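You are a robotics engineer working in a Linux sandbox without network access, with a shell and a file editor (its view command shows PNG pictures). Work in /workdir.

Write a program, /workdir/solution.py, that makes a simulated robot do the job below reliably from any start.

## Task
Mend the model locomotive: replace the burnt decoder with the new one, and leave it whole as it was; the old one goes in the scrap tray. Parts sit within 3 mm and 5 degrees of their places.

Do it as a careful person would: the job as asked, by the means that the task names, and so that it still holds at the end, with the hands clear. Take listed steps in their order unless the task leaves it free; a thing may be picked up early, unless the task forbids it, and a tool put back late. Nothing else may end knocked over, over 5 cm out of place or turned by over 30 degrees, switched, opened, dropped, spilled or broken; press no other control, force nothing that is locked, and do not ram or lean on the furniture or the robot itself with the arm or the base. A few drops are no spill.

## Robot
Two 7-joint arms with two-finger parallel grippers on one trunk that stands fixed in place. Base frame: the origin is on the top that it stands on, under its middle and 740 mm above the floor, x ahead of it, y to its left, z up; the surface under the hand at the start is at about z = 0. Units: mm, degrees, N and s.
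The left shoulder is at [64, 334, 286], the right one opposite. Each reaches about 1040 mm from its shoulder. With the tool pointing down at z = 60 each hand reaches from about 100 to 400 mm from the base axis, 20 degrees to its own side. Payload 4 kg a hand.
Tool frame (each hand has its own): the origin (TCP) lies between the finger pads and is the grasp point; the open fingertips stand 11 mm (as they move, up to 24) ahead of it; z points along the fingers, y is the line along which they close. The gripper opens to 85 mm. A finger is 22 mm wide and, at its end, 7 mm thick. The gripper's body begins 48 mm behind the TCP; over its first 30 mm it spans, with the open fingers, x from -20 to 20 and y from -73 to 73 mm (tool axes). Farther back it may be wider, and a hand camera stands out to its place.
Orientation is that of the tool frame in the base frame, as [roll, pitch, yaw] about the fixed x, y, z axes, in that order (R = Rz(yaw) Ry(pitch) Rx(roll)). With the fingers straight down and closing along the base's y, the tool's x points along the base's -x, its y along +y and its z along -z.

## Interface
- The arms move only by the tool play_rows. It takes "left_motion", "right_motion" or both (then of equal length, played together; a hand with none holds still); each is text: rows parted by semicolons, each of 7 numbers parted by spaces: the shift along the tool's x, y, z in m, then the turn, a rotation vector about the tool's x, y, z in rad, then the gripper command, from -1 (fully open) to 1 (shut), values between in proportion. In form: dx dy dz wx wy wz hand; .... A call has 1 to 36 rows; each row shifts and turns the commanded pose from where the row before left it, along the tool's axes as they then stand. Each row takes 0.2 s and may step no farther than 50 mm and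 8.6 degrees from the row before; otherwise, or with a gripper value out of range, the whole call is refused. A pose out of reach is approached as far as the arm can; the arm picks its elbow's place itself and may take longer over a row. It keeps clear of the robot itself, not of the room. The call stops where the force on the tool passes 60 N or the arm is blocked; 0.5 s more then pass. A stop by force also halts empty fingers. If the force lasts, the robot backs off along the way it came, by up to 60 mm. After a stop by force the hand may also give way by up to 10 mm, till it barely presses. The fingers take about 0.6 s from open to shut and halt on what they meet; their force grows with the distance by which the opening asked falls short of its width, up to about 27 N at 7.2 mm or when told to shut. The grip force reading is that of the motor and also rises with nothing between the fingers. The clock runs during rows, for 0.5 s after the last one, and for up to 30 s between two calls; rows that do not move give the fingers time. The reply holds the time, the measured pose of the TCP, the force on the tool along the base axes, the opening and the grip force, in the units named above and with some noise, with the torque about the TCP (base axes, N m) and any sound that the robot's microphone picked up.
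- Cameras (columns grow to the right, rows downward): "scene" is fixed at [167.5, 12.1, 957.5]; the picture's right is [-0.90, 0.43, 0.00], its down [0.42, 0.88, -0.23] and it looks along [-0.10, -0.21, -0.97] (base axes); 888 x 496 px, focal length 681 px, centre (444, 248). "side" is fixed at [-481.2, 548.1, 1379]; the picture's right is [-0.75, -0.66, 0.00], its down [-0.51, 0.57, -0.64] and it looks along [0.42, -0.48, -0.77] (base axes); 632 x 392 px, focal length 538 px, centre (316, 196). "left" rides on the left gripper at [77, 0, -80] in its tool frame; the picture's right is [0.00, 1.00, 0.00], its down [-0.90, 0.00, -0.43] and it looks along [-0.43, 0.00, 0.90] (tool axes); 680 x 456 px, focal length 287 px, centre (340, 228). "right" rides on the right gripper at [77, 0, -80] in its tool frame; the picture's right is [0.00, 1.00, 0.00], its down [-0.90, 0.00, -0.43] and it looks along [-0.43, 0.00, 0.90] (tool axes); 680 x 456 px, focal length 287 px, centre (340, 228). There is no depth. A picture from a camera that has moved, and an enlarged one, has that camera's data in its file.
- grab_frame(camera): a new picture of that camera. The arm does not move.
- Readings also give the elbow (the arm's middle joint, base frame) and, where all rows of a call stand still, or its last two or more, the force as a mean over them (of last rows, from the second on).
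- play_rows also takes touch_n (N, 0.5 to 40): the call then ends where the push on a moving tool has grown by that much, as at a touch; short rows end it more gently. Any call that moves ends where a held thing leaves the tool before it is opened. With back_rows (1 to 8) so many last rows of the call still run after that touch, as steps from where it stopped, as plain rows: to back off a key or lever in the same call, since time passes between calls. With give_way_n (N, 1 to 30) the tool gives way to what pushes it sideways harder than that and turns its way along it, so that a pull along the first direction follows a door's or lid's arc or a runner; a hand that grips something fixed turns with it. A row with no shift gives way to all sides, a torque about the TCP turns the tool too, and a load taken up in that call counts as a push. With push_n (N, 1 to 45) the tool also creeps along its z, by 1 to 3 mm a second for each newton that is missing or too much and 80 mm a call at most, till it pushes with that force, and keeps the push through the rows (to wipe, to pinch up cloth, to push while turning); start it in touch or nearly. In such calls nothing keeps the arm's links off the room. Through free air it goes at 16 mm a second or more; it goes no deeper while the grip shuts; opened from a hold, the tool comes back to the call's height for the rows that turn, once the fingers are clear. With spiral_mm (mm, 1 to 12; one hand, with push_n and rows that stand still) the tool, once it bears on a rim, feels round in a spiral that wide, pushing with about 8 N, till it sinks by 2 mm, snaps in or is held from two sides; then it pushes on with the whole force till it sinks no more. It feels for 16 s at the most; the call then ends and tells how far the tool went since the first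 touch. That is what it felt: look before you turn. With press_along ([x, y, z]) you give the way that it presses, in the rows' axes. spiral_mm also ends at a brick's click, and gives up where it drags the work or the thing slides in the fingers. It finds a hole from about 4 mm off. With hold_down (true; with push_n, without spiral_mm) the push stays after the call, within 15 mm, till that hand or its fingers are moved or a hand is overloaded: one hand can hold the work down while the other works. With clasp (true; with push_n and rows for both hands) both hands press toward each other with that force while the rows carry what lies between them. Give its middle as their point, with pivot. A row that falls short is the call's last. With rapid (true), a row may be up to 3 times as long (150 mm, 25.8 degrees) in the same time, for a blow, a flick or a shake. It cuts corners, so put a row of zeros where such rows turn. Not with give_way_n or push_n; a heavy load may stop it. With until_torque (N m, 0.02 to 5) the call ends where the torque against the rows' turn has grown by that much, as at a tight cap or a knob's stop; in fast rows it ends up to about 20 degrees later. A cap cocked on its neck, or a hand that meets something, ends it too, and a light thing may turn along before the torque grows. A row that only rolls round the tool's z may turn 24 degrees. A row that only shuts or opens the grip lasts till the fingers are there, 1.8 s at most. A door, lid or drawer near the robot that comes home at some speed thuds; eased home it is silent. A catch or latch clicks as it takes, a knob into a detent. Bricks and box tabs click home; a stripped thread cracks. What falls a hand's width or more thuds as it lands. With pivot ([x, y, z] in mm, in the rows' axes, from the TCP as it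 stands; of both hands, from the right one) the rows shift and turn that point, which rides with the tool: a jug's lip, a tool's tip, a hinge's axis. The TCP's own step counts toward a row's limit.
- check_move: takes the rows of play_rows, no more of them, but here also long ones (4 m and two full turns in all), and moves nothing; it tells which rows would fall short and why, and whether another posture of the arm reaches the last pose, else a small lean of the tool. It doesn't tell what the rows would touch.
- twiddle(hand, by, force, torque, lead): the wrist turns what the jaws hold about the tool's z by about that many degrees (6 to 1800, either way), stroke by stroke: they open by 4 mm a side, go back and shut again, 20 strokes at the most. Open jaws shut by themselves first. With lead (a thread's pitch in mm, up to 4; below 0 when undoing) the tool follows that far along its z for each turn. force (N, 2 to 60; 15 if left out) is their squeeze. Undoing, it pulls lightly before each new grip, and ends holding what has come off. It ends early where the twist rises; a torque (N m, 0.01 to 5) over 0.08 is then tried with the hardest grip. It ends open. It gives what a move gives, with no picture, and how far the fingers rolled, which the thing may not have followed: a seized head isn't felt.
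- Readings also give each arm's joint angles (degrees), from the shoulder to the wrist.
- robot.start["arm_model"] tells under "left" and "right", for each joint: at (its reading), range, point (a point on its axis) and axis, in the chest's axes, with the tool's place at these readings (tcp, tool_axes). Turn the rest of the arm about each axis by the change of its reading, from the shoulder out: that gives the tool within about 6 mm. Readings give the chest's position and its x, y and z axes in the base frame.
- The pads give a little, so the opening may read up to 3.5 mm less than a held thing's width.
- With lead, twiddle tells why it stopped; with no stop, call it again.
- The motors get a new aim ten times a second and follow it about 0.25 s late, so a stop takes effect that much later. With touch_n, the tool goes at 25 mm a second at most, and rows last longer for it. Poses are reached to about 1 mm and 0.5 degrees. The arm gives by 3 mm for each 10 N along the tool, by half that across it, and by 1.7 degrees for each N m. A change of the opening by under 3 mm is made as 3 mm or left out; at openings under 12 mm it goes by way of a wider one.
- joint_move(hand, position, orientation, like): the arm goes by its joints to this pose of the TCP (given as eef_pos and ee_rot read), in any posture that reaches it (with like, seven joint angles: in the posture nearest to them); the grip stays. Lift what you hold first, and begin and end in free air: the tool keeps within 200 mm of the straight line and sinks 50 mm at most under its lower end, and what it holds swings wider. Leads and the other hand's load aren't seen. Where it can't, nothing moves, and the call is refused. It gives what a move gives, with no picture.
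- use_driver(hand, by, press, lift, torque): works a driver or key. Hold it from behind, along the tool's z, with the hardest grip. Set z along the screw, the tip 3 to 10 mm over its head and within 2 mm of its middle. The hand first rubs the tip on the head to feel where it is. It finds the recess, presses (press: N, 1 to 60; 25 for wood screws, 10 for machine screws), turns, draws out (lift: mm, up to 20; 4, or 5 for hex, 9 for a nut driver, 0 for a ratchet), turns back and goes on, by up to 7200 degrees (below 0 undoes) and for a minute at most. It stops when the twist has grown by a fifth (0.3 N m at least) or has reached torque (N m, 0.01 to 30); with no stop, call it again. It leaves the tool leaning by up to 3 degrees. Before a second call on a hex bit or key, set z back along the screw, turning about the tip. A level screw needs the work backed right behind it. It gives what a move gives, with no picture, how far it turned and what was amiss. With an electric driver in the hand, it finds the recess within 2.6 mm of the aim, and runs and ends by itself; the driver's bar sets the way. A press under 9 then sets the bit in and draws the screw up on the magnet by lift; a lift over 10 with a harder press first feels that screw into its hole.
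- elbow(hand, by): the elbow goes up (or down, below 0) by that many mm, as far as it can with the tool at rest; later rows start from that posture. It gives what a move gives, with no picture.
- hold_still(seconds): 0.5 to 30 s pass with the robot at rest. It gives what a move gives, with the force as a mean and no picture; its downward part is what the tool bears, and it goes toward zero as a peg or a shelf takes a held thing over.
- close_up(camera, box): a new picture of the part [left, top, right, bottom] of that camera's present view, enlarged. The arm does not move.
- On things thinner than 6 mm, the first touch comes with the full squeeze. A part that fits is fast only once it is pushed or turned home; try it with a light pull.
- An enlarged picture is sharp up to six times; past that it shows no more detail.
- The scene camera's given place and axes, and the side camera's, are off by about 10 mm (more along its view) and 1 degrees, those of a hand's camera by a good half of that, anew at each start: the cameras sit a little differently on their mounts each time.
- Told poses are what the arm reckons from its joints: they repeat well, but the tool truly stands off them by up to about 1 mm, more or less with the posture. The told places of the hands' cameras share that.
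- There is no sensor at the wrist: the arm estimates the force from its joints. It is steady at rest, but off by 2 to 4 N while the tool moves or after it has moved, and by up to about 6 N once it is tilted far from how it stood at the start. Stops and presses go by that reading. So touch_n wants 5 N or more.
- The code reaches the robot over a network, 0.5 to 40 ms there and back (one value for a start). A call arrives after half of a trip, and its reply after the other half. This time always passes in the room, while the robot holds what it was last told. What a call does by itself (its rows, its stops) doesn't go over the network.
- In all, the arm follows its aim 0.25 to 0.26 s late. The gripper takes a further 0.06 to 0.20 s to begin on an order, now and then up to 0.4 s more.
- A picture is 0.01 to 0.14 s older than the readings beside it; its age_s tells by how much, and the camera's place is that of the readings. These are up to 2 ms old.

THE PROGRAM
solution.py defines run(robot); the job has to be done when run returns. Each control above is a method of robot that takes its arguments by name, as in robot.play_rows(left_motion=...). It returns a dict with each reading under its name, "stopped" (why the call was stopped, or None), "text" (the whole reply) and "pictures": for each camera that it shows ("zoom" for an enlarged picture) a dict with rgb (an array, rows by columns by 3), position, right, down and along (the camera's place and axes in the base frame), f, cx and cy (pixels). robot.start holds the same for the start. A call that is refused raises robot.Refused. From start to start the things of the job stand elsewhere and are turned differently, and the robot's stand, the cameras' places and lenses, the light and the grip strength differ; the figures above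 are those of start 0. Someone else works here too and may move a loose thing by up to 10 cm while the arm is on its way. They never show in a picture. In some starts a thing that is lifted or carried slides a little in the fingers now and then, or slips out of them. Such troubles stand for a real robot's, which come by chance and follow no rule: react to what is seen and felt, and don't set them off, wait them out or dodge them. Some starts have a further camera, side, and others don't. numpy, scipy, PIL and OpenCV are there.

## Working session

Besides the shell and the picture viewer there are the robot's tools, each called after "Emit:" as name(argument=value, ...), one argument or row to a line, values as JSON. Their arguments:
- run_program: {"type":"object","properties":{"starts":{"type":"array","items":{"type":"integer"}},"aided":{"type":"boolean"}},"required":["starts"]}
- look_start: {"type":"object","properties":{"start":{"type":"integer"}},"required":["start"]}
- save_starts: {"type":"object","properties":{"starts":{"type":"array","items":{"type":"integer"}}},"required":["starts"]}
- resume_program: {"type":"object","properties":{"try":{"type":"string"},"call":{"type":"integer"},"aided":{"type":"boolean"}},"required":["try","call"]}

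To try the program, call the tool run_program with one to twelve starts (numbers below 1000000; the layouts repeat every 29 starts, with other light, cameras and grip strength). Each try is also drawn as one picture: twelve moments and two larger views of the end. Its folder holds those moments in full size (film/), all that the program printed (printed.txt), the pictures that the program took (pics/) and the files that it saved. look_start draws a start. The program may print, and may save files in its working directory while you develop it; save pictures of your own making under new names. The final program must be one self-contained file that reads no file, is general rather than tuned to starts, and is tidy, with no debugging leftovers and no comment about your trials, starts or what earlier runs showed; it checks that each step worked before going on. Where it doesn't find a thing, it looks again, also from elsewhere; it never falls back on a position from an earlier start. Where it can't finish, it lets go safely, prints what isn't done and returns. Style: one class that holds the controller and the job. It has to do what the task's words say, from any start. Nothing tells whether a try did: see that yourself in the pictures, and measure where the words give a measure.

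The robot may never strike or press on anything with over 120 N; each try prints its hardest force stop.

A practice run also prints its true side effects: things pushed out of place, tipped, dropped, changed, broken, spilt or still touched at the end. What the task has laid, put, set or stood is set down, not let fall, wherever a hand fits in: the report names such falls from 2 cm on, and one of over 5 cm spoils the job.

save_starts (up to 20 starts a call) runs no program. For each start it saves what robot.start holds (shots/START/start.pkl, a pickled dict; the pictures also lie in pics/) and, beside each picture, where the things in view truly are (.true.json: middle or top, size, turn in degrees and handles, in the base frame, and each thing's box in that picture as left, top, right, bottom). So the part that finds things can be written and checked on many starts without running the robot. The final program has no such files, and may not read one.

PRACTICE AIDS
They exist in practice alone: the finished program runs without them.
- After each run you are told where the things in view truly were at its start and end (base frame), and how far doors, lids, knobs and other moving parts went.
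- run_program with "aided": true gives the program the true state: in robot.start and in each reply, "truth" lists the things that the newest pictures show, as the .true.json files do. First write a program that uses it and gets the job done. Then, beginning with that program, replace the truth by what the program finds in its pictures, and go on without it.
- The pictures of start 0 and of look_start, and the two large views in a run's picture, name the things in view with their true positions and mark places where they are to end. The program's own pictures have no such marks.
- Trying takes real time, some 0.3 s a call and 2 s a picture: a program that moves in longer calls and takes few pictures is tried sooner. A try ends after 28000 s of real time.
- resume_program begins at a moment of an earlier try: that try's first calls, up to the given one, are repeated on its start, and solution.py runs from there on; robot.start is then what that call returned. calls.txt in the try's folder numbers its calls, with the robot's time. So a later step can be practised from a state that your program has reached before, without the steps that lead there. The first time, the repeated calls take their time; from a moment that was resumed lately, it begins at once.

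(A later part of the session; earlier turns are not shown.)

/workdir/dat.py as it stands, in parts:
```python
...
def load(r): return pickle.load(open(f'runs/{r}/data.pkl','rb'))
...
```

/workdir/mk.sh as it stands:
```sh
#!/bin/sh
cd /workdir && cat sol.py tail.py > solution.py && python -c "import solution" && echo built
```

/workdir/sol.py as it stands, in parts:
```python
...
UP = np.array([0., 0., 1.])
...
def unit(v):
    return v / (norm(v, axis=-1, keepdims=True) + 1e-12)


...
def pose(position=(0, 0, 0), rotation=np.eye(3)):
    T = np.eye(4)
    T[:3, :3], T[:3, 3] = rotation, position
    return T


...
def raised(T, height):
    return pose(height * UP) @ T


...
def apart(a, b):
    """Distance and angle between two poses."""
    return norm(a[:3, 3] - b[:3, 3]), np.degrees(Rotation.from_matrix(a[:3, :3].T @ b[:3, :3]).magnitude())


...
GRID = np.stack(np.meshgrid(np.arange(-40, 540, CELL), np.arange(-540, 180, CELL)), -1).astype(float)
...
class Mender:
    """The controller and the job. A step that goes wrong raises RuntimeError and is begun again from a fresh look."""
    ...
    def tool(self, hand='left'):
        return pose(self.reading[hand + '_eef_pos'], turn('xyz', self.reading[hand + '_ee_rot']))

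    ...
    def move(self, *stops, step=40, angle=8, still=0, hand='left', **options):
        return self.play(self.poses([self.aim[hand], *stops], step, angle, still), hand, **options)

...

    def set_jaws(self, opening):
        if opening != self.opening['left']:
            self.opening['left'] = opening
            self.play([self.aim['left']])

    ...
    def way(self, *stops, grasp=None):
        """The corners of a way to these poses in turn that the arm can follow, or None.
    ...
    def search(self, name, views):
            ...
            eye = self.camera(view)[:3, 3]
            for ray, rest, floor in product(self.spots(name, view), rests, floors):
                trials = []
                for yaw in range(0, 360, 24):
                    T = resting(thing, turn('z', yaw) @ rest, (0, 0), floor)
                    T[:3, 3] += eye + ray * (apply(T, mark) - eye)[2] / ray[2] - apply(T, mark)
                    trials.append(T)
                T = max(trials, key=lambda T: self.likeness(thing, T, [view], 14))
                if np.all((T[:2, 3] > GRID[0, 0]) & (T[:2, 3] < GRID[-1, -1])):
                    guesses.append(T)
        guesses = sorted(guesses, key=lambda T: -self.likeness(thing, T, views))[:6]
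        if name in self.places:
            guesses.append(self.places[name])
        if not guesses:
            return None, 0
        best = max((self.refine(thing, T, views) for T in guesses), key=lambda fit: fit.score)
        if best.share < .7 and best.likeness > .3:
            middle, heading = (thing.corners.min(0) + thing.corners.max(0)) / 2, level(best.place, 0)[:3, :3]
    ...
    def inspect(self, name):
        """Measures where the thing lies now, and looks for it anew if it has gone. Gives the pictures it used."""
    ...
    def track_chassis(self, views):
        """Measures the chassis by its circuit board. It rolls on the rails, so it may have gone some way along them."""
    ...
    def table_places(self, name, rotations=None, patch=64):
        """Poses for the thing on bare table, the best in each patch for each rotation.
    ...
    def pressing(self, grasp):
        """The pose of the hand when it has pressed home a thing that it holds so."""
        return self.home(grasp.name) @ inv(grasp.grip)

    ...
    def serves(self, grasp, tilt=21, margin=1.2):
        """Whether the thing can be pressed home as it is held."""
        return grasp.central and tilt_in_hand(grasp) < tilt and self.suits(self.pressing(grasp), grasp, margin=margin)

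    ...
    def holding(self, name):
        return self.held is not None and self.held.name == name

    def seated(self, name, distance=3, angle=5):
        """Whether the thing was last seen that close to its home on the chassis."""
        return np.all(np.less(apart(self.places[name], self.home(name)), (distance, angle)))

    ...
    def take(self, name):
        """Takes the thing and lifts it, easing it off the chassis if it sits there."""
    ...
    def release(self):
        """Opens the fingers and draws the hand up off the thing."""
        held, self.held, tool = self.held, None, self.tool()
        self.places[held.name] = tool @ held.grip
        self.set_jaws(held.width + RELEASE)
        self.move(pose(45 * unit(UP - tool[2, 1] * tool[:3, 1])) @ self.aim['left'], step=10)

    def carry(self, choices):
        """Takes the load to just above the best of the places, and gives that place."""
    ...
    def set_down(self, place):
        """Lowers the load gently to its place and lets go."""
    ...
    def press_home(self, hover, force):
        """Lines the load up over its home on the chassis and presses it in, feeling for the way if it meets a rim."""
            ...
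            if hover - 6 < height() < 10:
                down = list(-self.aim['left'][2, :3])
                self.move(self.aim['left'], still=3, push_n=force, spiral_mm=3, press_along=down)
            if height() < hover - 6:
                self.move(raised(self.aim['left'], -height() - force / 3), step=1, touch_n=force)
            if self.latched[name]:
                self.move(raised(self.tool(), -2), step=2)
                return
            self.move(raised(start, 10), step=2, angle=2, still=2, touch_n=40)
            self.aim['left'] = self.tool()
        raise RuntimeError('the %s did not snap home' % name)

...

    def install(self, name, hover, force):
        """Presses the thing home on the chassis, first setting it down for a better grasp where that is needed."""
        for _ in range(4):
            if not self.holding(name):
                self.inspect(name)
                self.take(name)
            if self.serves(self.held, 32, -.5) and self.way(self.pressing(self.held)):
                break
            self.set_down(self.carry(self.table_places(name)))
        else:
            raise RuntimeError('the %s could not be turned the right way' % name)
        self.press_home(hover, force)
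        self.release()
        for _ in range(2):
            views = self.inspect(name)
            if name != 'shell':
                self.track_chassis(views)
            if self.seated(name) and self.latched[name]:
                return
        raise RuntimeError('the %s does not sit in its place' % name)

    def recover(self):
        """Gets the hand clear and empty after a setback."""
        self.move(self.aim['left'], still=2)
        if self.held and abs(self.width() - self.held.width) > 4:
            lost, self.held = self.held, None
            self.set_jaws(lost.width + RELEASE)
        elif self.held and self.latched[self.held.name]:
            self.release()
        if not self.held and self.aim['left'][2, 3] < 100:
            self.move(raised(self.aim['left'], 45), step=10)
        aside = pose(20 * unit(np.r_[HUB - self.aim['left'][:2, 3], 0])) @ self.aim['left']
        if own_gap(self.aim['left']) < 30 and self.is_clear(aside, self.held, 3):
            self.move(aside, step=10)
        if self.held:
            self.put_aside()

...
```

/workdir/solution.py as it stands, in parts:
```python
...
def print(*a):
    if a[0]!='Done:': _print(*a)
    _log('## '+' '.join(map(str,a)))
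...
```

View /workdir/runs/030_start17/film.png

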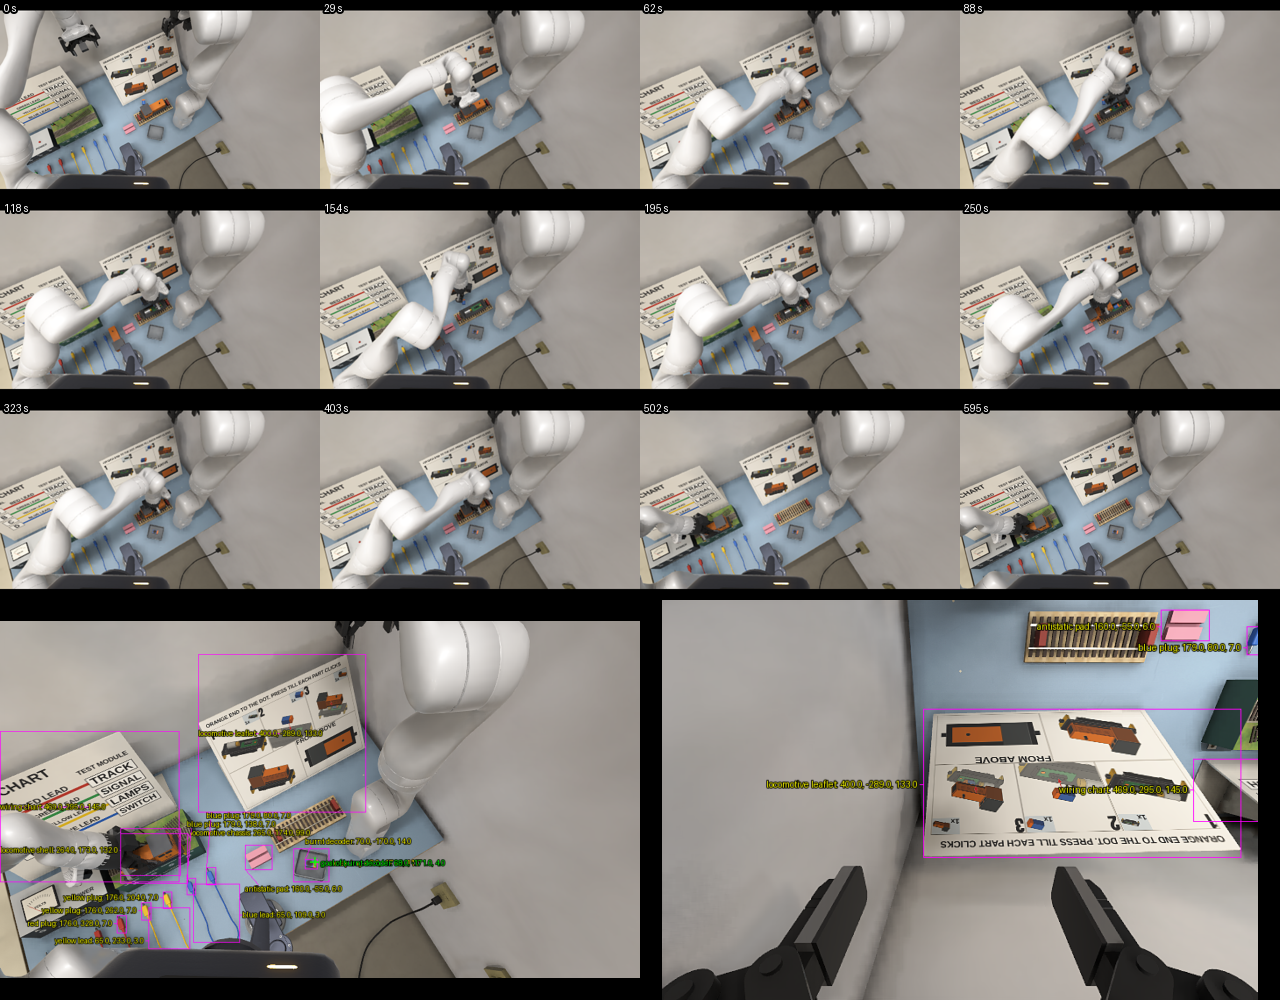

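```bash
cd /workdir; sed -n 228,262p runs/030_start17/log.txt | grep -v "check " | cut -c1-170; grep -B7 -A3 "Setback" runs/030_start15/log.txt | cut -c1-250
```

```text
## Setback: the shell did not come loose
285   t411 p2 [180.2 -223.1 122.3] [-177.1 -0.2 -90.8] F[-0.3 0.8 -0.9] w44.7  
286   t412 p1 [180.2 -222.9 122.7] [-177.1 -0.2 -90.8] F[-0.5 -0.2 -0.5] w54.0  
289   t414 p5 [183.7 -230.0 197.9] [179.7 -0.1 -90.9] F[-0.8 0.3 0.0] w54.0  
293   t417 p14 [183.2 -229.7 198.1] [179.7 0.1 -1.1] F[-0.2 0.7 -0.7] w54.0  
E47 search shell [187.7 -217.8 50.9 0.3 -3.7 -91.1] v[52, 53] like 0.93 cpu 2 truth [185.0, -216.0, 79.0] y-91.0 t4
## pick shell w38 tool [187 -222 79 -180 16 -91]
296   t420 p1 [183.3 -229.7 198.1] [179.7 0.1 -1.2] F[-0.2 0.6 -0.6] w50.1  
298   t424 p16 [187.8 -222.8 137.3] [-180.0 16.4 -91.1] F[0.0 1.5 0.2] w50.1  
E48 track shell [187.5 -218.1 51.0 0.2 -3.8 -91.0] v[54] share 0.89 truth [185.0, -216.0, 79.0] y-91.0 t4
300   t425 p2 [187.8 -222.8 137.5] [-180.0 16.3 -91.1] F[-0.1 1.6 0.3] w50.1  
301   t426 p2 [186.9 -222.2 139.6] [-180.0 16.3 -91.1] F[-0.2 2.2 0.4] w50.1  
302   t430 p17 [187.0 -222.7 77.6] [-180.0 16.3 -91.1] F[-0.4 2.0 1.6] w50.1 T7 
E49 track shell [187.2 -218.1 50.6 0.1 -2.8 -90.8] v[55] share 0.78 truth [185.0, -216.0, 79.0] y-91.0 t4
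304   t431 p2 [187.4 -224.0 75.7] [179.8 17.0 -91.2] F[-0.5 1.8 1.0] w50.1  
305   t432 p2 [186.9 -223.0 77.8] [179.8 17.0 -91.2] F[-1.0 0.9 1.6] w50.1  
306   t433 p2 [186.9 -222.8 77.5] [179.8 17.0 -91.2] F[-0.9 1.0 1.6] w50.1  
307   t434 p2 [187.0 -222.7 78.7] [179.8 17.0 -91.2] F[-0.2 1.4 1.2] w50.1  
308   t435 p1 [187.2 -222.6 78.7] [179.8 17.2 -91.1] F[-1.4 0.5 1.2] w38.1  
309   t438 p8 [187.2 -222.8 134.0] [179.7 16.9 -91.2] F[-0.2 1.2 -6.8] w38.1  
E50 grip shell [188.3 -217.4 108.2 -0.1 -1.1 -90.7] v[56] in hand [2.3 -1.1 26.2 0.0 18.0 -0.4] truth [187.0, -216.0, 134.0] y-91.0 t4
313   t442 p7 [181.3 -153.6 132.4] [179.7 17.9 -90.8] F[-1.7 2.2 -5.0] w38.1  
E51 search chassis [181.3 -218.4 49.5 0.0 0.2 -90.2] v[58] like 0.00 cpu 0 truth [181.0, -149.0, 99.0] y-91.0 t3
317   t447 p21 [201.4 -150.8 396.6] [-179.9 -0.1 -179.9] F[0.8 2.2 -7.3] w38.1  
320   t451 p18 [171.3 -151.6 377.5] [179.6 0.1 -90.4] F[0.0 0.9 -5.5] w38.1  
323   t455 p18 [171.4 -101.5 377.4] [-179.9 0.1 -0.3] F[-0.1 0.1 -4.7] w38.1  
E52 search chassis [262.6 177.8 49.5 0.9 10.7 89.6] v[59, 60, 61] like 0.51 cpu 6 truth [176.0, -102.0, 344.0] y0.0 t20
E53 search chassis [262.7 174.9 50.6 0.7 17.0 90.2] v[62] like 0.55 cpu 2 truth [176.0, -102.0, 344.0] y0.0 t20
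E54 board chassis [262.7 177.0 51.0 0.0 0.0 90.3] v[57] share 0.47 truth [176.0, -102.0, 344.0] y0.0 t20
E55 grip shell [175.0 -100.8 350.9 -0.0 -17.6 -0.1] v[63] in hand [3.7 -0.6 26.5 -0.1 17.7 -0.2] truth [164.0, -102.0, 376.0] y0.0 t20
328   t470 p22 [264.8 179.9 129.1] [179.9 18.4 90.0] F[-1.3 1.8 -6.8] w38.1  stops so far: 1, the hardest at 60 N | stopped in row 21 (left hand): the force on the tool p
## Setback: stopped in row 21 (left hand): the force on the tool passed its limit at 60 N (the readings are from after the stop); the commanded pose is now the measured o
329   t471 p2 [264.8 179.6 129.1] [179.9 18.4 89.9] F[-1.2 2.1 -7.0] w38.1  stops so far: 1, the hardest at 60 N
## Setback: there is no room for the shell
## Setback: there is no room for the shell
129   check left hand would fall short: row 4 (row 4: the arm would meet the other arm; short by 11.0 mm and 10.0 degrees; another posture of the arm reaches the last pose)
132   t191 p34 [197.4 -242.2 147.6] [-179.9 -1.4 179.6] F[-0.3 0.1 -1.4] w30.0  
E25 board chassis [180.9 -221.9 51.1 0.5 -0.1 -89.8] v[26] share 0.99 truth [180.0, -221.0, 46.0] y-90.0 t0
E26 grip new decoder [198.7 -242.9 125.1 -0.4 -0.1 -90.1] v[27] in hand [-1.9 -0.7 22.5 1.0 -0.0 -90.3] truth [197.0, -242.0, 126.0] y-90.0 t2
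135   check left hand would fall short: row 1 (row 1: the arm would meet the other arm; short by 8.0 mm and 0.0 degrees; no clear posture reaches the last pose from here; it does wit
136   check left hand would fall short: row 3, 4, 5 (row 3: the arm would meet the other arm; short by 4.0 mm and 0.0 degrees; no clear posture reaches the last pose from here; it do
137   t195 p5 [183.7 -241.1 127.5] [-179.8 -0.9 -180.0] F[-0.3 -0.4 0.0] w30.0  left hand out of reach, approached as far as the arm can: row 2 (row 2: the arm would meet the other arm; short by 8.0 mm and 0.0 degrees)
## Setback: the arm fell short of its aim
138   t196 p2 [183.8 -241.3 127.7] [-179.8 -0.9 -180.0] F[-0.4 -0.4 -0.1] w30.0  
139   t197 p2 [183.4 -221.9 127.7] [-179.7 -0.9 -180.0] F[0.9 -1.6 0.0] w30.0  
142   t204 p15 [230.5 -44.5 47.2] [179.8 -1.0 -180.0] F[0.5 -1.6 -0.8] w30.0  
```

```bash
cd /workdir; for f in runs/02[5-9]*/log.txt runs/030*/log.txt; do grep -m1 "heard: pop" $f | awk -v f=$f '{print substr(f,6,12), $3, $10,$11,$12,$13}'; done | awk '{print $2}' | sort | uniq -c; grep -l "did not come loose" runs/*/log.txt
```

```text
     12 p1
      6 p7
     22 p9
runs/030_start17/log.txt
```

```bash
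cd /workdir; for f in runs/030*/log.txt; do grep -m1 -B1 -A1 "heard: pop" $f | cut -c1-110; echo; done | head -32
```

```text
 39   t60 p2 [180.2 -222.7 77.5] [-180.0 0.0 -90.3] F[-0.5 -0.3 -0.4] w50.5  
 40   t62 p1 [180.3 -222.7 77.6] [179.9 0.0 -90.3] F[-0.4 0.0 -0.4] w38.1  heard: pop
 41   t64 p9 [180.5 -223.2 84.9] [179.9 0.0 -90.3] F[-0.8 -1.8 -1.1] w38.1  

 42   t63 p1 [179.7 -222.8 77.1] [-179.7 0.2 -89.9] F[-0.2 0.4 1.3] w38.1  
 43   t66 p9 [179.5 -223.6 85.3] [-179.7 0.1 -89.9] F[-1.4 0.1 -0.9] w38.1  heard: pop
 44   t68 p8 [179.8 -223.5 140.2] [-179.7 0.2 -89.9] F[-1.0 0.4 -0.3] w38.1  

 47   t78 p1 [180.0 -224.2 78.1] [-179.8 0.4 -90.2] F[-0.6 -0.3 -0.4] w37.8  
 48   t81 p9 [180.6 -224.8 85.1] [-179.9 0.4 -90.2] F[0.0 -0.9 -1.0] w37.8  heard: pop
 49   t83 p8 [180.3 -224.2 141.3] [-179.9 0.4 -90.2] F[0.3 -0.7 -0.6] w37.8  

 40   t62 p2 [181.8 -222.6 77.3] [-179.8 0.0 -90.4] F[-1.1 -0.7 0.3] w50.4  
 41   t63 p1 [181.3 -222.7 77.5] [-179.8 0.0 -90.4] F[-3.9 -0.1 2.0] w38.1  heard: pop
 42   t66 p9 [182.1 -222.2 85.3] [-179.8 0.0 -90.4] F[-0.3 0.0 -0.7] w38.1  

 41   t64 p1 [180.0 -221.7 76.7] [-179.7 0.1 -89.9] F[1.0 -0.6 2.2] w37.9  
 42   t66 p9 [178.5 -222.1 84.3] [-179.6 0.1 -89.9] F[0.9 0.0 -0.4] w37.9  heard: pop
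 43   t68 p8 [179.2 -221.9 139.6] [-179.6 0.1 -89.9] F[-0.6 0.4 -0.2] w37.9  

 41   t64 p1 [179.9 -222.6 77.1] [-180.0 -0.1 -89.9] F[-0.6 1.0 0.4] w38.0  
 42   t66 p9 [179.6 -222.7 85.0] [-180.0 -0.2 -89.9] F[-0.3 0.7 -1.3] w38.0  heard: pop
 43   t68 p8 [179.4 -222.9 140.7] [-180.0 0.2 -89.9] F[0.2 -0.1 -1.4] w38.0  

 43   t64 p2 [179.6 -224.4 76.7] [179.7 -0.4 -90.1] F[-1.3 1.5 0.9] w50.5  
 44   t66 p1 [179.5 -224.2 77.5] [179.7 -0.4 -90.1] F[-0.3 0.9 0.9] w38.0  heard: pop
 45   t68 p9 [179.7 -223.8 85.9] [179.8 -0.4 -90.1] F[-1.3 0.7 -0.7] w38.0  

 40   t62 p1 [179.6 -223.8 77.3] [-179.9 0.1 -90.0] F[0.3 0.1 0.3] w38.0  
 41   t64 p9 [179.6 -223.9 85.7] [-179.8 0.1 -90.0] F[0.8 -0.7 -0.6] w38.0  heard: pop
 42   t66 p8 [180.2 -223.9 140.4] [-179.9 0.1 -90.0] F[-0.3 0.4 -1.9] w38.0  
```

```bash
cd /workdir; grep -v "check " runs/025_start16/log.txt | sed -n 20,50p | cut -c1-170; for f in runs/02[6-9]*start16/log.txt; do echo $f; grep -m1 -B2 -A1 "heard: pop" $f | cut -c1-110; done
```

```text
## Done: finding the things
## pick shell w46 tool [181 -178 117 -180 0 180]
 19   t49 p1 [181.3 -212.0 150.3] [-180.0 0.2 -91.1] F[-0.4 0.6 1.6] w58.3  
 20   t52 p14 [182.2 -177.7 177.0] [-179.8 0.3 -180.0] F[0.4 0.8 2.4] w58.3  
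E8 track shell [181.1 -220.5 50.8 -0.3 0.1 -90.1] v[6] share 0.97 truth [180.0, -220.0, 79.0] y-90.0 t0
 22   t53 p2 [182.3 -177.9 176.9] [-179.9 -0.2 -180.0] F[0.3 0.8 2.0] w58.3  
 23   t54 p2 [182.2 -177.9 177.0] [-179.9 -0.2 -180.0] F[0.4 0.8 1.9] w58.3  
 24   t55 p2 [181.1 -178.7 178.1] [-179.9 -0.2 -180.0] F[0.7 0.7 1.6] w58.3  
 25   t56 p2 [181.3 -177.7 178.1] [-179.9 -0.2 -180.0] F[1.0 0.6 1.6] w58.3  
 26   t60 p17 [181.1 -177.6 116.8] [180.0 -0.2 -180.0] F[0.4 0.5 1.3] w58.3 T7 
E9 track shell [180.8 -220.3 50.9 -0.4 0.2 -90.2] v[7] share 0.88 truth [180.0, -220.0, 79.0] y-90.0 t0
 28   t61 p2 [181.1 -177.8 115.8] [180.0 -0.2 -180.0] F[0.1 0.4 1.0] w58.3  
 29   t62 p1 [181.0 -177.3 116.1] [179.9 -0.2 -180.0] F[0.3 0.3 0.9] w46.8  heard: pop
 30   t64 p7 [181.1 -177.1 125.7] [179.6 -0.2 -180.0] F[-0.2 0.5 -5.3] w46.8  heard: snap
 31   t66 p8 [181.5 -177.6 180.4] [179.8 -0.5 -180.0] F[-0.9 0.7 -6.6] w46.8  
E10 grip shell [180.9 -220.7 114.6 -0.8 0.4 -90.1] v[8] in hand [-0.0 -43.3 65.6 -0.3 -0.2 -89.9] truth [180.0, -220.0, 143.0] y-90.0 t0
 34   t74 p16 [250.4 9.4 116.8] [-177.9 1.3 179.9] F[0.6 -15.2 23.6] w59.2  
## Setback: the arm fell short of its aim
 35   t75 p2 [250.4 9.4 116.8] [-177.9 1.3 179.9] F[0.6 -15.3 23.5] w59.2  
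 36   t77 p1 [250.5 8.9 119.5] [-179.3 1.2 179.9] F[0.2 -1.1 -2.4] w57.4  
 37   t78 p5 [249.2 16.7 137.9] [-179.0 0.8 179.9] F[-0.4 -3.4 -2.9] w54.2  stopped in row 5 (left hand): the held thing left the tool; the commanded pose is now the meas
## Setback: stopped in row 5 (left hand): the held thing left the tool; the commanded pose is now the measured one
 38   t79 p1 [249.2 16.7 138.1] [-179.0 0.8 179.9] F[-0.4 -3.5 -2.8] w54.2  
 39   t82 p10 [200.5 -148.7 399.6] [179.7 0.1 -179.9] F[-1.1 1.5 1.3] w53.6  
 41   t85 p14 [169.9 -148.7 379.6] [-179.9 0.3 -89.9] F[1.2 0.3 1.4] w53.6  
 43   t88 p14 [170.8 -99.5 380.0] [-179.9 0.3 -0.2] F[-0.2 0.7 2.2] w53.6  
E11 search shell [251.1 -17.1 54.6 0.2 25.0 -90.2] v[9, 10, 11] like 0.83 cpu 4 truth [249.0, -28.0, 80.0] y-90.0 t25
 46   t95 p7 [251.0 -36.1 223.9] [-179.7 0.0 0.2] F[1.8 1.0 -0.1] w53.6  
 49   t98 p14 [250.9 -36.9 223.8] [179.9 0.2 -90.0] F[0.6 0.8 0.5] w53.6  
E12 search shell [250.6 -16.7 54.8 0.3 24.7 -90.1] v[12, 13] like 0.81 cpu 4 truth [249.0, -28.0, 80.0] y-90.0 t25
## Done: taking the shell off
runs/026_start16/log.txt
 39   t59 p2 [181.6 -224.1 77.8] [-179.7 -0.4 -90.1] F[1.1 1.3 2.0] w50.5  
 40   t60 p1 [180.9 -224.3 78.1] [-179.6 0.0 -90.1] F[0.9 2.3 4.4] w38.1  
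 41   t62 p9 [181.3 -223.8 85.1] [-179.6 0.0 -90.1] F[0.3 1.3 -0.2] w38.1  heard: pop
 42   t65 p8 [180.9 -223.7 140.4] [-179.6 0.0 -90.1] F[0.3 1.4 0.7] w38.1  
```

```bash
cd /workdir; python - <<'E'
s=open('sol.py').read()
def rep(a,b):
    global s
    assert s.count(a)==1,(s.count(a),a)
    s=s.replace(a,b)
rep("""    def set_jaws(self, opening):
""","""    def back_off(self, goal, step):
        \"\"\"Draws the tool out of a contact, and takes up the aim anew, which pressing may have shifted.\"\"\"
        self.move(goal, step=step, angle=2, still=2, touch_n=40)
        self.aim['left'] = self.tool()

    def set_jaws(self, opening):
""")
rep("""        self.move(pose(45 * unit(UP - tool[2, 1] * tool[:3, 1])) @ self.aim['left'], step=10)
""","""        self.back_off(pose(45 * unit(UP - tool[2, 1] * tool[:3, 1])) @ self.aim['left'], 10)
""")
rep("""            self.move(raised(start, 10), step=2, angle=2, still=2, touch_n=40)
            self.aim['left'] = self.tool()
""","""            self.back_off(raised(start, 10), 2)
""")
i=s.index("    def install(self"); j=s.index("    def recover(self")
s=s[:i]+'''    def take_for_pressing(self, name):
        """Takes the thing so that it can be pressed home, setting it down for a better grasp where that is needed."""
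        for _ in range(4):
            if not self.holding(name):
                self.inspect(name)
                self.take(name)
            if self.serves(self.held, 32, -.5) and self.way(self.pressing(self.held)):
                return
            self.set_down(self.carry(self.table_places(name)))
        raise RuntimeError('the %s could not be turned the right way' % name)

    def install(self, name, hover, force):
        """Presses the thing home on the chassis, unless it has snapped in already, and checks how it sits."""
        if not self.latched[name]:
            self.take_for_pressing(name)
            self.press_home(hover, force)
        if self.held:
            self.release()
        views = self.inspect(name)
        if name != 'shell':
            self.track_chassis(views)
            self.latched[name] &= self.seated(name, 8, 15)
        if not (self.latched[name] and self.seated(name)):
            raise RuntimeError('the %s does not sit in its place' % name)

'''+s[j:]
rep("""        self.move(self.aim['left'], still=2)
        if self.held and abs""","""        self.reading = self.robot.hold_still(seconds=.5)
        if self.held and abs""")
rep("""                if np.all((T[:2, 3] > GRID[0, 0]) & (T[:2, 3] < GRID[-1, -1])):
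""","""                on_table = np.all((T[:2, 3] > GRID[0, 0]) & (T[:2, 3] < GRID[-1, -1]))
                if on_table and (name != 'chassis' or apart(T, self.places[name])[0] < 130):
""")
open('sol.py','w').write(s)
E
./mk.sh; grep -n "hold_still" -r *.py | head -5
```

```text
built
sol.py:1211:        self.reading = self.robot.hold_still(seconds=.5)
solution.py:1211:        self.reading = self.robot.hold_still(seconds=.5)
x1.py:9:    for i in range(3): M.reading=P.hold_still(seconds=1); out.append('  hold '+err(G))
```

Emit:
run_program(
  starts=[46,101,102,103,104,105,106,107],
  aided=true,
)

```text
start 46: the program ran to its end; ended at 257 s after 189 calls; force stops 0; side effects: none; picture: runs/031_start46/film.png
truly, at the start (base frame, mm): new decoder middle [257.0, -197.0, 10.0], turned -23.0 degrees; locomotive shell middle [180.0, -219.0, 79.0], turned -90.0 degrees; scrap top [68.0, -171.0, 4.0], turned -131.0 degrees; locomotive leaflet middle [400.0, -289.0, 133.0], turned -88.0 degrees; locomotive chassis middle [180.0, -220.0, 46.0], turned -90.0 degrees; scrap tray middle [68.0, -171.0, 11.0], turned -131.0 degrees; antistatic pad middle [160.0, -55.0, 6.0], turned -90.0 degrees
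truly, at the end (base frame, mm): new decoder middle [180.0, -240.0, 64.0], turned -90.0 degrees; locomotive shell middle [180.0, -219.0, 79.0], turned -90.0 degrees; burnt decoder middle [69.0, -171.0, 14.0], turned -41.0 degrees; scrap top [68.0, -171.0, 4.0], turned -131.0 degrees; locomotive chassis middle [180.0, -220.0, 46.0], turned -90.0 degrees; scrap tray middle [68.0, -171.0, 11.0], turned -131.0 degrees; locomotive leaflet middle [400.0, -289.0, 133.0], turned -88.0 degrees; antistatic pad middle [160.0, -55.0, 6.0], turned -90.0 degrees; blue plug middle [178.0, 80.0, 7.0], turned -90.0 degrees; blue lead middle [65.0, 109.0, 3.0]; blue plug middle [178.0, 138.0, 7.0], turned -90.0 degrees
calls 189 checks 53 pics 42 sim 257 real 439 cpu 67

start 101: the program ran to its end; ended at 310 s after 227 calls; force stops 0; side effects: none; picture: runs/031_start101/film.png
truly, at the start (base frame, mm): new decoder middle [42.0, -239.0, 10.0], turned 141.0 degrees; locomotive shell middle [180.0, -220.0, 79.0], turned -90.0 degrees; scrap top [81.0, -107.0, 4.0], turned -1.0 degrees; locomotive leaflet middle [381.0, -215.0, 133.0], turned -87.0 degrees; locomotive chassis middle [180.0, -220.0, 46.0], turned -90.0 degrees; wiring chart middle [469.0, 295.0, 145.0], turned -90.0 degrees
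truly, at the end (base frame, mm): new decoder middle [180.0, -240.0, 64.0], turned -90.0 degrees; locomotive shell middle [180.0, -219.0, 79.0], turned -90.0 degrees; burnt decoder middle [84.0, -108.0, 14.0], turned -91.0 degrees; scrap top [81.0, -107.0, 4.0], turned -1.0 degrees; locomotive chassis middle [180.0, -220.0, 46.0], turned -90.0 degrees; locomotive leaflet middle [381.0, -215.0, 133.0], turned -87.0 degrees; scrap tray middle [81.0, -107.0, 11.0], turned -1.0 degrees; antistatic pad middle [160.0, -55.0, 6.0], turned -90.0 degrees; blue plug middle [179.0, 80.0, 7.0], turned -90.0 degrees; blue lead middle [65.0, 109.0, 3.0]; blue plug middle [179.0, 138.0, 7.0], turned -90.0 degrees
calls 227 checks 63 pics 48 sim 310 real 550 cpu 77

start 102: the program ran to its end; ended at 271 s after 193 calls; force stops 0; side effects: none; picture: runs/031_start102/film.png
truly, at the start (base frame, mm): new decoder middle [98.0, -66.0, 10.0], turned 88.0 degrees; locomotive shell middle [180.0, -220.0, 79.0], turned -90.0 degrees; scrap top [70.0, -163.0, 4.0], turned -99.0 degrees; locomotive leaflet middle [406.0, -173.0, 133.0], turned -89.0 degrees
truly, at the end (base frame, mm): locomotive shell middle [180.0, -220.0, 79.0], turned -91.0 degrees; burnt decoder middle [71.0, -163.0, 14.0], turned -130.0 degrees; scrap top [70.0, -163.0, 4.0], turned -99.0 degrees; locomotive chassis middle [180.0, -220.0, 46.0], turned -90.0 degrees; scrap tray middle [70.0, -163.0, 11.0], turned -99.0 degrees; locomotive leaflet middle [406.0, -173.0, 133.0], turned -89.0 degrees; antistatic pad middle [160.0, -55.0, 6.0], turned -90.0 degrees; blue plug middle [179.0, 80.0, 7.0], turned -90.0 degrees; blue lead middle [65.0, 109.0, 3.0]; blue plug middle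 [179.0, 138.0, 7.0], turned -90.0 degrees
calls 193 checks 53 pics 42 sim 271 real 500 cpu 76

start 103: the program ran to its end; ended at 321 s after 230 calls; force stops 0; side effects: none; picture: runs/031_start103/film.png
truly, at the start (base frame, mm): new decoder middle [134.0, -8.0, 8.0], turned -116.0 degrees; locomotive shell middle [180.0, -219.0, 79.0], turned -90.0 degrees; scrap top [66.0, -175.0, 4.0], turned -88.0 degrees; locomotive leaflet middle [355.0, -241.0, 133.0], turned -98.0 degrees; locomotive chassis middle [180.0, -220.0, 46.0], turned -90.0 degrees; antistatic pad middle [176.0, -34.0, 6.0], turned -76.0 degrees; wiring chart middle [469.0, 295.0, 145.0], turned -90.0 degrees; blue plug middle [178.0, 80.0, 7.0], turned -90.0 degrees
truly, at the end (base frame, mm): new decoder middle [181.0, -240.0, 64.0], turned -90.0 degrees; locomotive shell middle [181.0, -220.0, 79.0], turned -90.0 degrees; burnt decoder middle [67.0, -176.0, 14.0], turned -147.0 degrees; scrap top [66.0, -175.0, 4.0], turned -87.0 degrees; locomotive chassis middle [181.0, -220.0, 46.0], turned -90.0 degrees; locomotive leaflet middle [355.0, -241.0, 133.0], turned -98.0 degrees; scrap tray middle [66.0, -175.0, 11.0], turned -87.0 degrees; antistatic pad middle [176.0, -34.0, 6.0], turned -76.0 degrees; blue plug middle [178.0, 80.0, 7.0], turned -90.0 degrees; blue lead middle [65.0, 109.0, 3.0]; blue plug middle [178.0, 138.0, 7.0], turned -90.0 degrees
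calls 230 checks 66 pics 48 sim 321 real 548 cpu 89

start 104: the program ran to its end; ended at 380 s after 275 calls; force stops 0; side effects: none; picture: runs/031_start104/film.png
truly, at the start (base frame, mm): new decoder middle [257.0, -197.0, 10.0], turned -23.0 degrees; locomotive shell middle [180.0, -219.0, 79.0], turned -90.0 degrees; scrap top [68.0, -171.0, 4.0], turned -131.0 degrees; locomotive leaflet middle [400.0, -289.0, 133.0], turned -88.0 degrees; wiring chart middle [469.0, 295.0, 145.0], turned -90.0 degrees
truly, at the end (base frame, mm): new decoder middle [257.0, -197.0, 10.0], turned -23.0 degrees; locomotive shell middle [186.0, -221.0, 77.0], turned -90.0 degrees; scrap top [68.0, -171.0, 4.0], turned -131.0 degrees; locomotive chassis middle [186.0, -221.0, 44.0], turned -90.0 degrees; scrap tray middle [68.0, -171.0, 11.0], turned -131.0 degrees; antistatic pad middle [160.0, -55.0, 6.0], turned -90.0 degrees; locomotive leaflet middle [400.0, -289.0, 133.0], turned -88.0 degrees; blue plug middle [178.0, 80.0, 7.0], turned -90.0 degrees; blue lead middle [65.0, 109.0, 3.0]; blue plug middle [178.0, 138.0, 7.0], turned -90.0 degrees; yellow plug middle [176.0, 204.0, 7.0], turned -90.0 degrees
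Setback: the shell did not come loose
Setback: the shell did not come loose
Setback: the shell did not come loose
Setback: the shell did not come loose
Setback: the shell did not come loose
Setback: the shell did not come loose
Setback: the shell did not come loose
Setback: the shell did not come loose
Not done: taking the shell off; putting the burnt decoder in the scrap tray; plugging the new decoder in; putting the shell back on
calls 275 checks 60 pics 38 sim 380 real 627 cpu 41

start 105: the program ran to its end; ended at 256 s after 192 calls; force stops 0; side effects: none; picture: runs/031_start105/film.png
truly, at the start (base frame, mm): new decoder middle [244.0, -43.0, 10.0], turned -99.0 degrees; locomotive shell middle [180.0, -220.0, 79.0], turned -90.0 degrees; scrap top [75.0, -176.0, 4.0], turned 55.0 degrees; locomotive leaflet middle [412.0, -281.0, 133.0], turned -86.0 degrees; locomotive chassis middle [180.0, -220.0, 46.0], turned -90.0 degrees
truly, at the end (base frame, mm): new decoder middle [180.0, -240.0, 64.0], turned -89.0 degrees; locomotive shell middle [180.0, -220.0, 79.0], turned -90.0 degrees; burnt decoder middle [74.0, -176.0, 14.0], turned -36.0 degrees; scrap top [75.0, -176.0, 4.0], turned 55.0 degrees; locomotive chassis middle [180.0, -220.0, 46.0], turned -89.0 degrees; scrap tray middle [75.0, -176.0, 11.0], turned 55.0 degrees; locomotive leaflet middle [412.0, -281.0, 133.0], turned -86.0 degrees; antistatic pad middle [160.0, -55.0, 6.0], turned -90.0 degrees; blue plug middle [179.0, 80.0, 7.0], turned -90.0 degrees; blue lead middle [65.0, 109.0, 3.0]; blue plug middle [179.0, 138.0, 7.0], turned -90.0 degrees
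calls 192 checks 55 pics 41 sim 256 real 470 cpu 63

start 106: the program ran to its end; ended at 272 s after 193 calls; force stops 0; side effects: none; picture: runs/031_start106/film.png
truly, at the start (base frame, mm): new decoder middle [151.0, -94.0, 15.0], turned 57.0 degrees; locomotive shell middle [180.0, -220.0, 79.0], turned -90.0 degrees; scrap top [92.0, -195.0, 4.0], turned 175.0 degrees; locomotive leaflet middle [403.0, -279.0, 133.0], turned -85.0 degrees; wiring chart middle [469.0, 295.0, 145.0], turned -90.0 degrees
truly, at the end (base frame, mm): new decoder middle [180.0, -240.0, 64.0], turned -89.0 degrees; locomotive shell middle [180.0, -220.0, 79.0], turned -89.0 degrees; burnt decoder middle [93.0, -197.0, 14.0], turned 26.0 degrees; scrap top [92.0, -195.0, 4.0], turned 175.0 degrees; locomotive chassis middle [180.0, -220.0, 46.0], turned -89.0 degrees; scrap tray middle [92.0, -195.0, 11.0], turned 175.0 degrees; locomotive leaflet middle [403.0, -279.0, 133.0], turned -85.0 degrees; antistatic pad middle [160.0, -53.0, 6.0], turned -90.0 degrees; blue plug middle [179.0, 80.0, 7.0], turned -90.0 degrees; blue lead middle [65.0, 109.0, 3.0]; blue plug middle [179.0, 138.0, 7.0], turned -90.0 degrees
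calls 193 checks 53 pics 43 sim 272 real 470 cpu 69

start 107: the program ran to its end; ended at 264 s after 193 calls; force stops 0; side effects: none; picture: runs/031_start107/film.png
truly, at the start (base frame, mm): new decoder middle [220.0, -34.0, 10.0], turned -7.0 degrees; locomotive shell middle [180.0, -220.0, 79.0], turned -90.0 degrees; scrap top [80.0, -215.0, 4.0], turned -22.0 degrees; locomotive leaflet middle [405.0, -231.0, 133.0], turned -82.0 degrees; locomotive chassis middle [180.0, -220.0, 46.0], turned -90.0 degrees; wiring chart middle [469.0, 295.0, 145.0], turned -90.0 degrees
truly, at the end (base frame, mm): new decoder middle [180.0, -239.0, 64.0], turned -90.0 degrees; locomotive shell middle [180.0, -219.0, 79.0], turned -90.0 degrees; burnt decoder middle [85.0, -207.0, 14.0], turned 38.0 degrees; scrap top [80.0, -215.0, 4.0], turned -22.0 degrees; locomotive chassis middle [180.0, -219.0, 46.0], turned -90.0 degrees; scrap tray middle [80.0, -215.0, 11.0], turned -22.0 degrees; locomotive leaflet middle [405.0, -231.0, 133.0], turned -82.0 degrees; antistatic pad middle [160.0, -55.0, 6.0], turned -90.0 degrees; blue plug middle [179.0, 80.0, 7.0], turned -90.0 degrees; blue lead middle [65.0, 109.0, 3.0]; blue plug middle [179.0, 138.0, 7.0], turned -90.0 degrees
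calls 193 checks 55 pics 43 sim 264 real 474 cpu 71
```

```bash
cd /workdir; grep -v "check " runs/031_start104/log.txt | sed -n 19,75p | cut -c1-150
```

```text
E7 search new decoder [257.1 -196.8 12.6 1.9 -0.3 -22.3] v[0, 1, 2] like 0.75 cpu 6 truth [257.0, -197.0, 10.0] y-23.0 t0
## Done: finding the things
 25   t47 p4 [179.7 -228.9 197.5] [179.9 -0.1 -90.8] F[1.6 2.4 -1.1] w54.5  
 29   t50 p14 [180.2 -229.2 197.5] [179.9 0.2 -0.6] F[0.7 -0.3 -2.2] w54.5  
E8 search shell [180.7 -220.4 51.0 0.4 0.3 -90.2] v[6, 7] like 0.91 cpu 2 truth [180.0, -219.0, 79.0] y-90.0 t0
## pick shell w38 tool [180 -224 77 -180 0 -90]
 32   t53 p1 [180.3 -229.2 197.5] [179.9 0.2 -0.6] F[0.8 -0.4 -2.0] w50.5  
 34   t56 p14 [179.8 -223.6 137.0] [-179.7 0.6 -90.2] F[1.5 2.0 -1.6] w50.5  
E9 track shell [180.5 -220.7 51.2 0.2 0.0 -90.2] v[8] share 0.95 truth [180.0, -219.0, 79.0] y-90.0 t0
 36   t58 p2 [179.9 -224.1 138.1] [-179.6 0.0 -90.2] F[1.0 1.3 -1.7] w50.5  
 37   t62 p17 [179.9 -223.5 76.5] [-179.6 0.1 -90.2] F[0.6 1.5 -2.4] w50.5 T7 
E10 track shell [180.7 -220.6 51.3 0.1 0.4 -90.3] v[9] share 0.93 truth [180.0, -219.0, 79.0] y-90.0 t0
 39   t62 p2 [179.9 -223.5 76.6] [-179.7 0.6 -90.2] F[1.8 1.5 -1.7] w50.5  
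 40   t63 p2 [179.9 -223.8 77.6] [-179.7 0.5 -90.2] F[0.7 1.8 -1.9] w50.5  
 41   t65 p1 [180.0 -223.8 77.6] [-179.7 0.5 -90.2] F[1.1 1.9 -1.4] w38.0  heard: pop
 42   t67 p9 [179.8 -223.5 84.2] [-179.7 0.6 -90.2] F[0.5 2.4 -8.4] w38.0  heard: snap
 43   t70 p9 [180.3 -224.6 77.7] [-179.7 0.5 -90.2] F[1.0 2.7 -7.0] w38.0  
 44   t71 p2 [179.9 -222.7 78.7] [-179.7 -1.1 -90.2] F[0.8 1.4 -5.7] w38.0  
 45   t73 p9 [179.8 -222.6 85.1] [-179.7 -1.4 -90.2] F[0.7 0.5 -8.2] w38.0  
 46   t75 p9 [180.3 -224.1 77.6] [-179.9 0.5 -90.2] F[-0.4 2.9 -5.5] w38.0  
 47   t76 p2 [180.1 -225.5 78.4] [-179.8 2.2 -90.2] F[0.6 1.2 -1.5] w38.0  
 48   t78 p9 [180.3 -225.1 84.1] [-179.9 2.5 -90.2] F[0.2 0.1 -9.6] w38.0  
 49   t81 p9 [180.1 -224.4 77.7] [-179.7 0.6 -90.2] F[1.1 2.3 -5.5] w38.0  
 50   t82 p1 [180.3 -224.6 76.9] [-179.7 0.5 -90.2] F[1.4 1.4 -1.5] w44.8  
 51   t84 p7 [180.3 -224.4 121.7] [-179.7 0.5 -90.2] F[0.4 1.9 -1.7] w44.8 T40 
## Setback: the shell did not come loose
 52   t85 h1 [180.3 -224.2 121.6] [-179.7 0.6 -90.2] F[0.3 1.9 -1.6] w44.8  
 53   t86 p1 [180.2 -224.3 121.6] [-179.7 0.6 -90.2] F[0.3 1.9 -1.5] w54.0  
 56   t88 p5 [180.4 -229.3 198.9] [-180.0 0.1 -90.2] F[1.1 0.3 -2.2] w54.0  
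 60   t91 p14 [180.6 -229.4 198.6] [-180.0 0.1 -0.2] F[0.9 -0.1 -1.0] w54.0  
E11 search shell [181.1 -221.4 51.6 -0.0 0.2 -90.2] v[10, 11] like 0.91 cpu 2 truth [181.0, -220.0, 79.0] y-90.0 t0
## pick shell w38 tool [181 -224 78 180 0 -90]
 63   t95 p1 [180.7 -229.4 198.8] [-180.0 0.1 -0.2] F[0.9 -0.2 -1.0] w50.0  
 65   t98 p14 [181.0 -224.0 138.8] [179.9 0.4 -90.1] F[2.2 1.7 -0.2] w50.0  
E12 track shell [180.9 -221.1 51.2 0.0 0.0 -90.2] v[12] share 0.95 truth [181.0, -220.0, 79.0] y-90.0 t0
 67   t99 p2 [181.1 -224.1 139.0] [179.9 0.4 -90.1] F[2.0 1.6 -0.2] w50.0  
 68   t103 p17 [180.5 -223.9 77.5] [179.9 0.2 -90.4] F[2.1 1.1 -1.7] w50.0 T7 
E13 track shell [181.1 -221.3 51.1 0.1 0.2 -90.3] v[13] share 0.95 truth [181.0, -220.0, 79.0] y-90.0 t0
 70   t104 p2 [180.5 -224.1 77.8] [-180.0 0.1 -90.4] F[2.1 1.0 -1.6] w50.0  
 71   t106 p1 [180.5 -224.1 77.9] [179.8 0.1 -90.4] F[-0.3 0.7 -1.3] w38.0  
 72   t108 p9 [181.1 -223.8 83.1] [179.9 0.1 -90.4] F[0.2 0.6 -7.0] w38.0  
 73   t110 p9 [180.7 -224.0 79.8] [-179.9 0.1 -90.4] F[1.0 4.9 2.0] w38.0  
 74   t111 p2 [180.9 -223.3 80.3] [180.0 -0.8 -90.3] F[1.6 4.1 3.0] w38.0  
 75   t113 p9 [181.1 -222.9 84.0] [-180.0 -1.7 -90.4] F[1.6 1.7 -8.9] w38.0  
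 76   t116 p9 [180.8 -224.9 80.0] [-179.8 0.1 -90.3] F[0.0 1.7 3.7] w38.0  
 77   t117 p2 [180.5 -225.7 80.2] [-179.6 1.3 -90.4] F[0.6 4.9 5.4] w38.0  
 78   t119 p9 [180.5 -224.7 82.2] [-179.9 2.1 -90.3] F[2.5 0.9 -8.4] w38.0  
 79   t121 p9 [180.9 -224.6 79.9] [180.0 0.1 -90.2] F[0.4 4.3 3.3] w38.0  
 80   t123 p1 [180.8 -224.8 80.1] [-179.9 0.1 -90.2] F[1.8 1.3 -1.6] w44.8  
 81   t125 p7 [180.8 -223.8 121.1] [-179.9 0.1 -90.2] F[1.0 1.1 -2.2] w44.8 T40 
## Setback: the shell did not come loose
 82   t126 h1 [180.8 -223.7 121.0] [-179.9 0.1 -90.2] F[1.0 1.2 -2.2] w44.8  
 83   t127 p1 [180.8 -223.7 120.9] [-179.9 0.1 -90.7] F[0.8 0.7 -2.4] w54.0  
 86   t129 p5 [181.9 -230.5 201.3] [-179.9 0.1 -90.7] F[2.5 -0.5 -1.3] w54.0  
 90   t132 p14 [182.2 -230.9 201.1] [180.0 0.0 -0.6] F[0.2 1.9 -0.5] w54.0  
E14 search shell [180.0 -221.4 52.5 3.3 0.3 -90.1] v[14, 15] like 0.91 cpu 2 truth [178.0, -220.0, 80.0] y-90.0 t3
## pick shell w38 tool [178 -224 79 -177 0 -90]
```

```bash
cd /workdir; sed -n 36,46p runs/031_start104/calls.txt | cut -c1-160; cat x2.py | head -40; ls runs/031_start104
```

```text
36 57.5 s play_rows
37 61.5 s play_rows
38 61.5 s grab_frame
39 62.5 s play_rows
40 63.4 s play_rows
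41 65.0 s play_rows
42 67.3 s play_rows
43 69.7 s play_rows
44 70.6 s play_rows
45 72.9 s play_rows
46 75.2 s play_rows

def run(robot):
    P,M=_resumed(robot,'017_start8',34,8,0)
    try:
      for shift in [(1.3,0),(-1.3,0),(0,1.3),(0,-1.3),(1.8,1.8),(-1.8,-1.8),(0,0)]:
        _log('#### shift %s'%(shift,))
        view=M.look(np.r_[apply(M.tool()@M.held.grip,MODELS['new decoder'].corners),apply(M.places['chassis'],MODELS['chassis'].corners)],4)
        M.check_grip(view); M.track_chassis([view])
        M.settle(raised(M.places['chassis']@pose([*shift,0])@HOME,9)@inv(M.held.grip),.6)
        start=M.aim['left']; M.sounds=''
        M.move(raised(start,-4),step=.8,touch_n=5)
        M.reading=P.play_rows(left_motion=M.rows([M.aim['left']]*3),push_n=16,spiral_mm=3); M.aim['left']=M.tool()
        if M.tool()[2,3]<start[2,3]-6:
            pivot=pose([0,0,26]); M.move(M.aim['left']@pivot@pose(rotation=turn('y',-9))@inv(pivot),angle=1.5)
            M.move(pose(M.places['chassis'][:3,0]+10*UP)@M.aim['left'],step=.7)
        M.move(raised(start,3),step=2,angle=2,still=2)
    except Exception: print(_tb.format_exc()[-800:])
    _dump(M)
calls.txt
dev.pkl
film
film.png
log.txt
pics
printed.txt
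solution.py
```

```bash
cd /workdir; cat > xp.sh <<'E'
#!/bin/sh
# xp.sh opening < body : a small experiment for resume_program
cd /workdir; cat sol.py > solution.py; { cat <<EOT

def run(robot):
    import pickle
    now=robot.start
    M=Mender(Bag(start=pickle.load(open('/workdir/shots/0/start.pkl','rb')),Refused=robot.Refused)); M.robot=robot
    M.reading=now; M.aim={h:M.tool(h) for h in M.aim}; M.opening['left']=$1; M.last_taken='shell'
    def show(tag=''):
        o=M.reading; print(tag,'t%.1f'%o['time_s'],o['left_eef_pos'],o['left_ee_rot'],'F',o['left_wrist_force'],'w',o['left_gripper_width'],re.findall('heard.*',o['text']))
    def go(tag,*a,**k):
        try: M.move(*a,**k)
        except RuntimeError as e: tag+=' ERR '+str(e)[:40]
        show(tag)
    def jaws(w): M.set_jaws(w); show('jaws %d'%w)
    def hold(s): M.reading=robot.hold_still(seconds=s); show('hold')
    A=M.aim['left']
EOT
sed 's/^/    /'; } >> solution.py; python -c "import solution" && echo built
E
chmod +x xp.sh; ./xp.sh 0 <<'E'
show()
hold(1); hold(2)
for k in range(1,9): go('up%d'%k,raised(A,k))
E
```

```text
built
```

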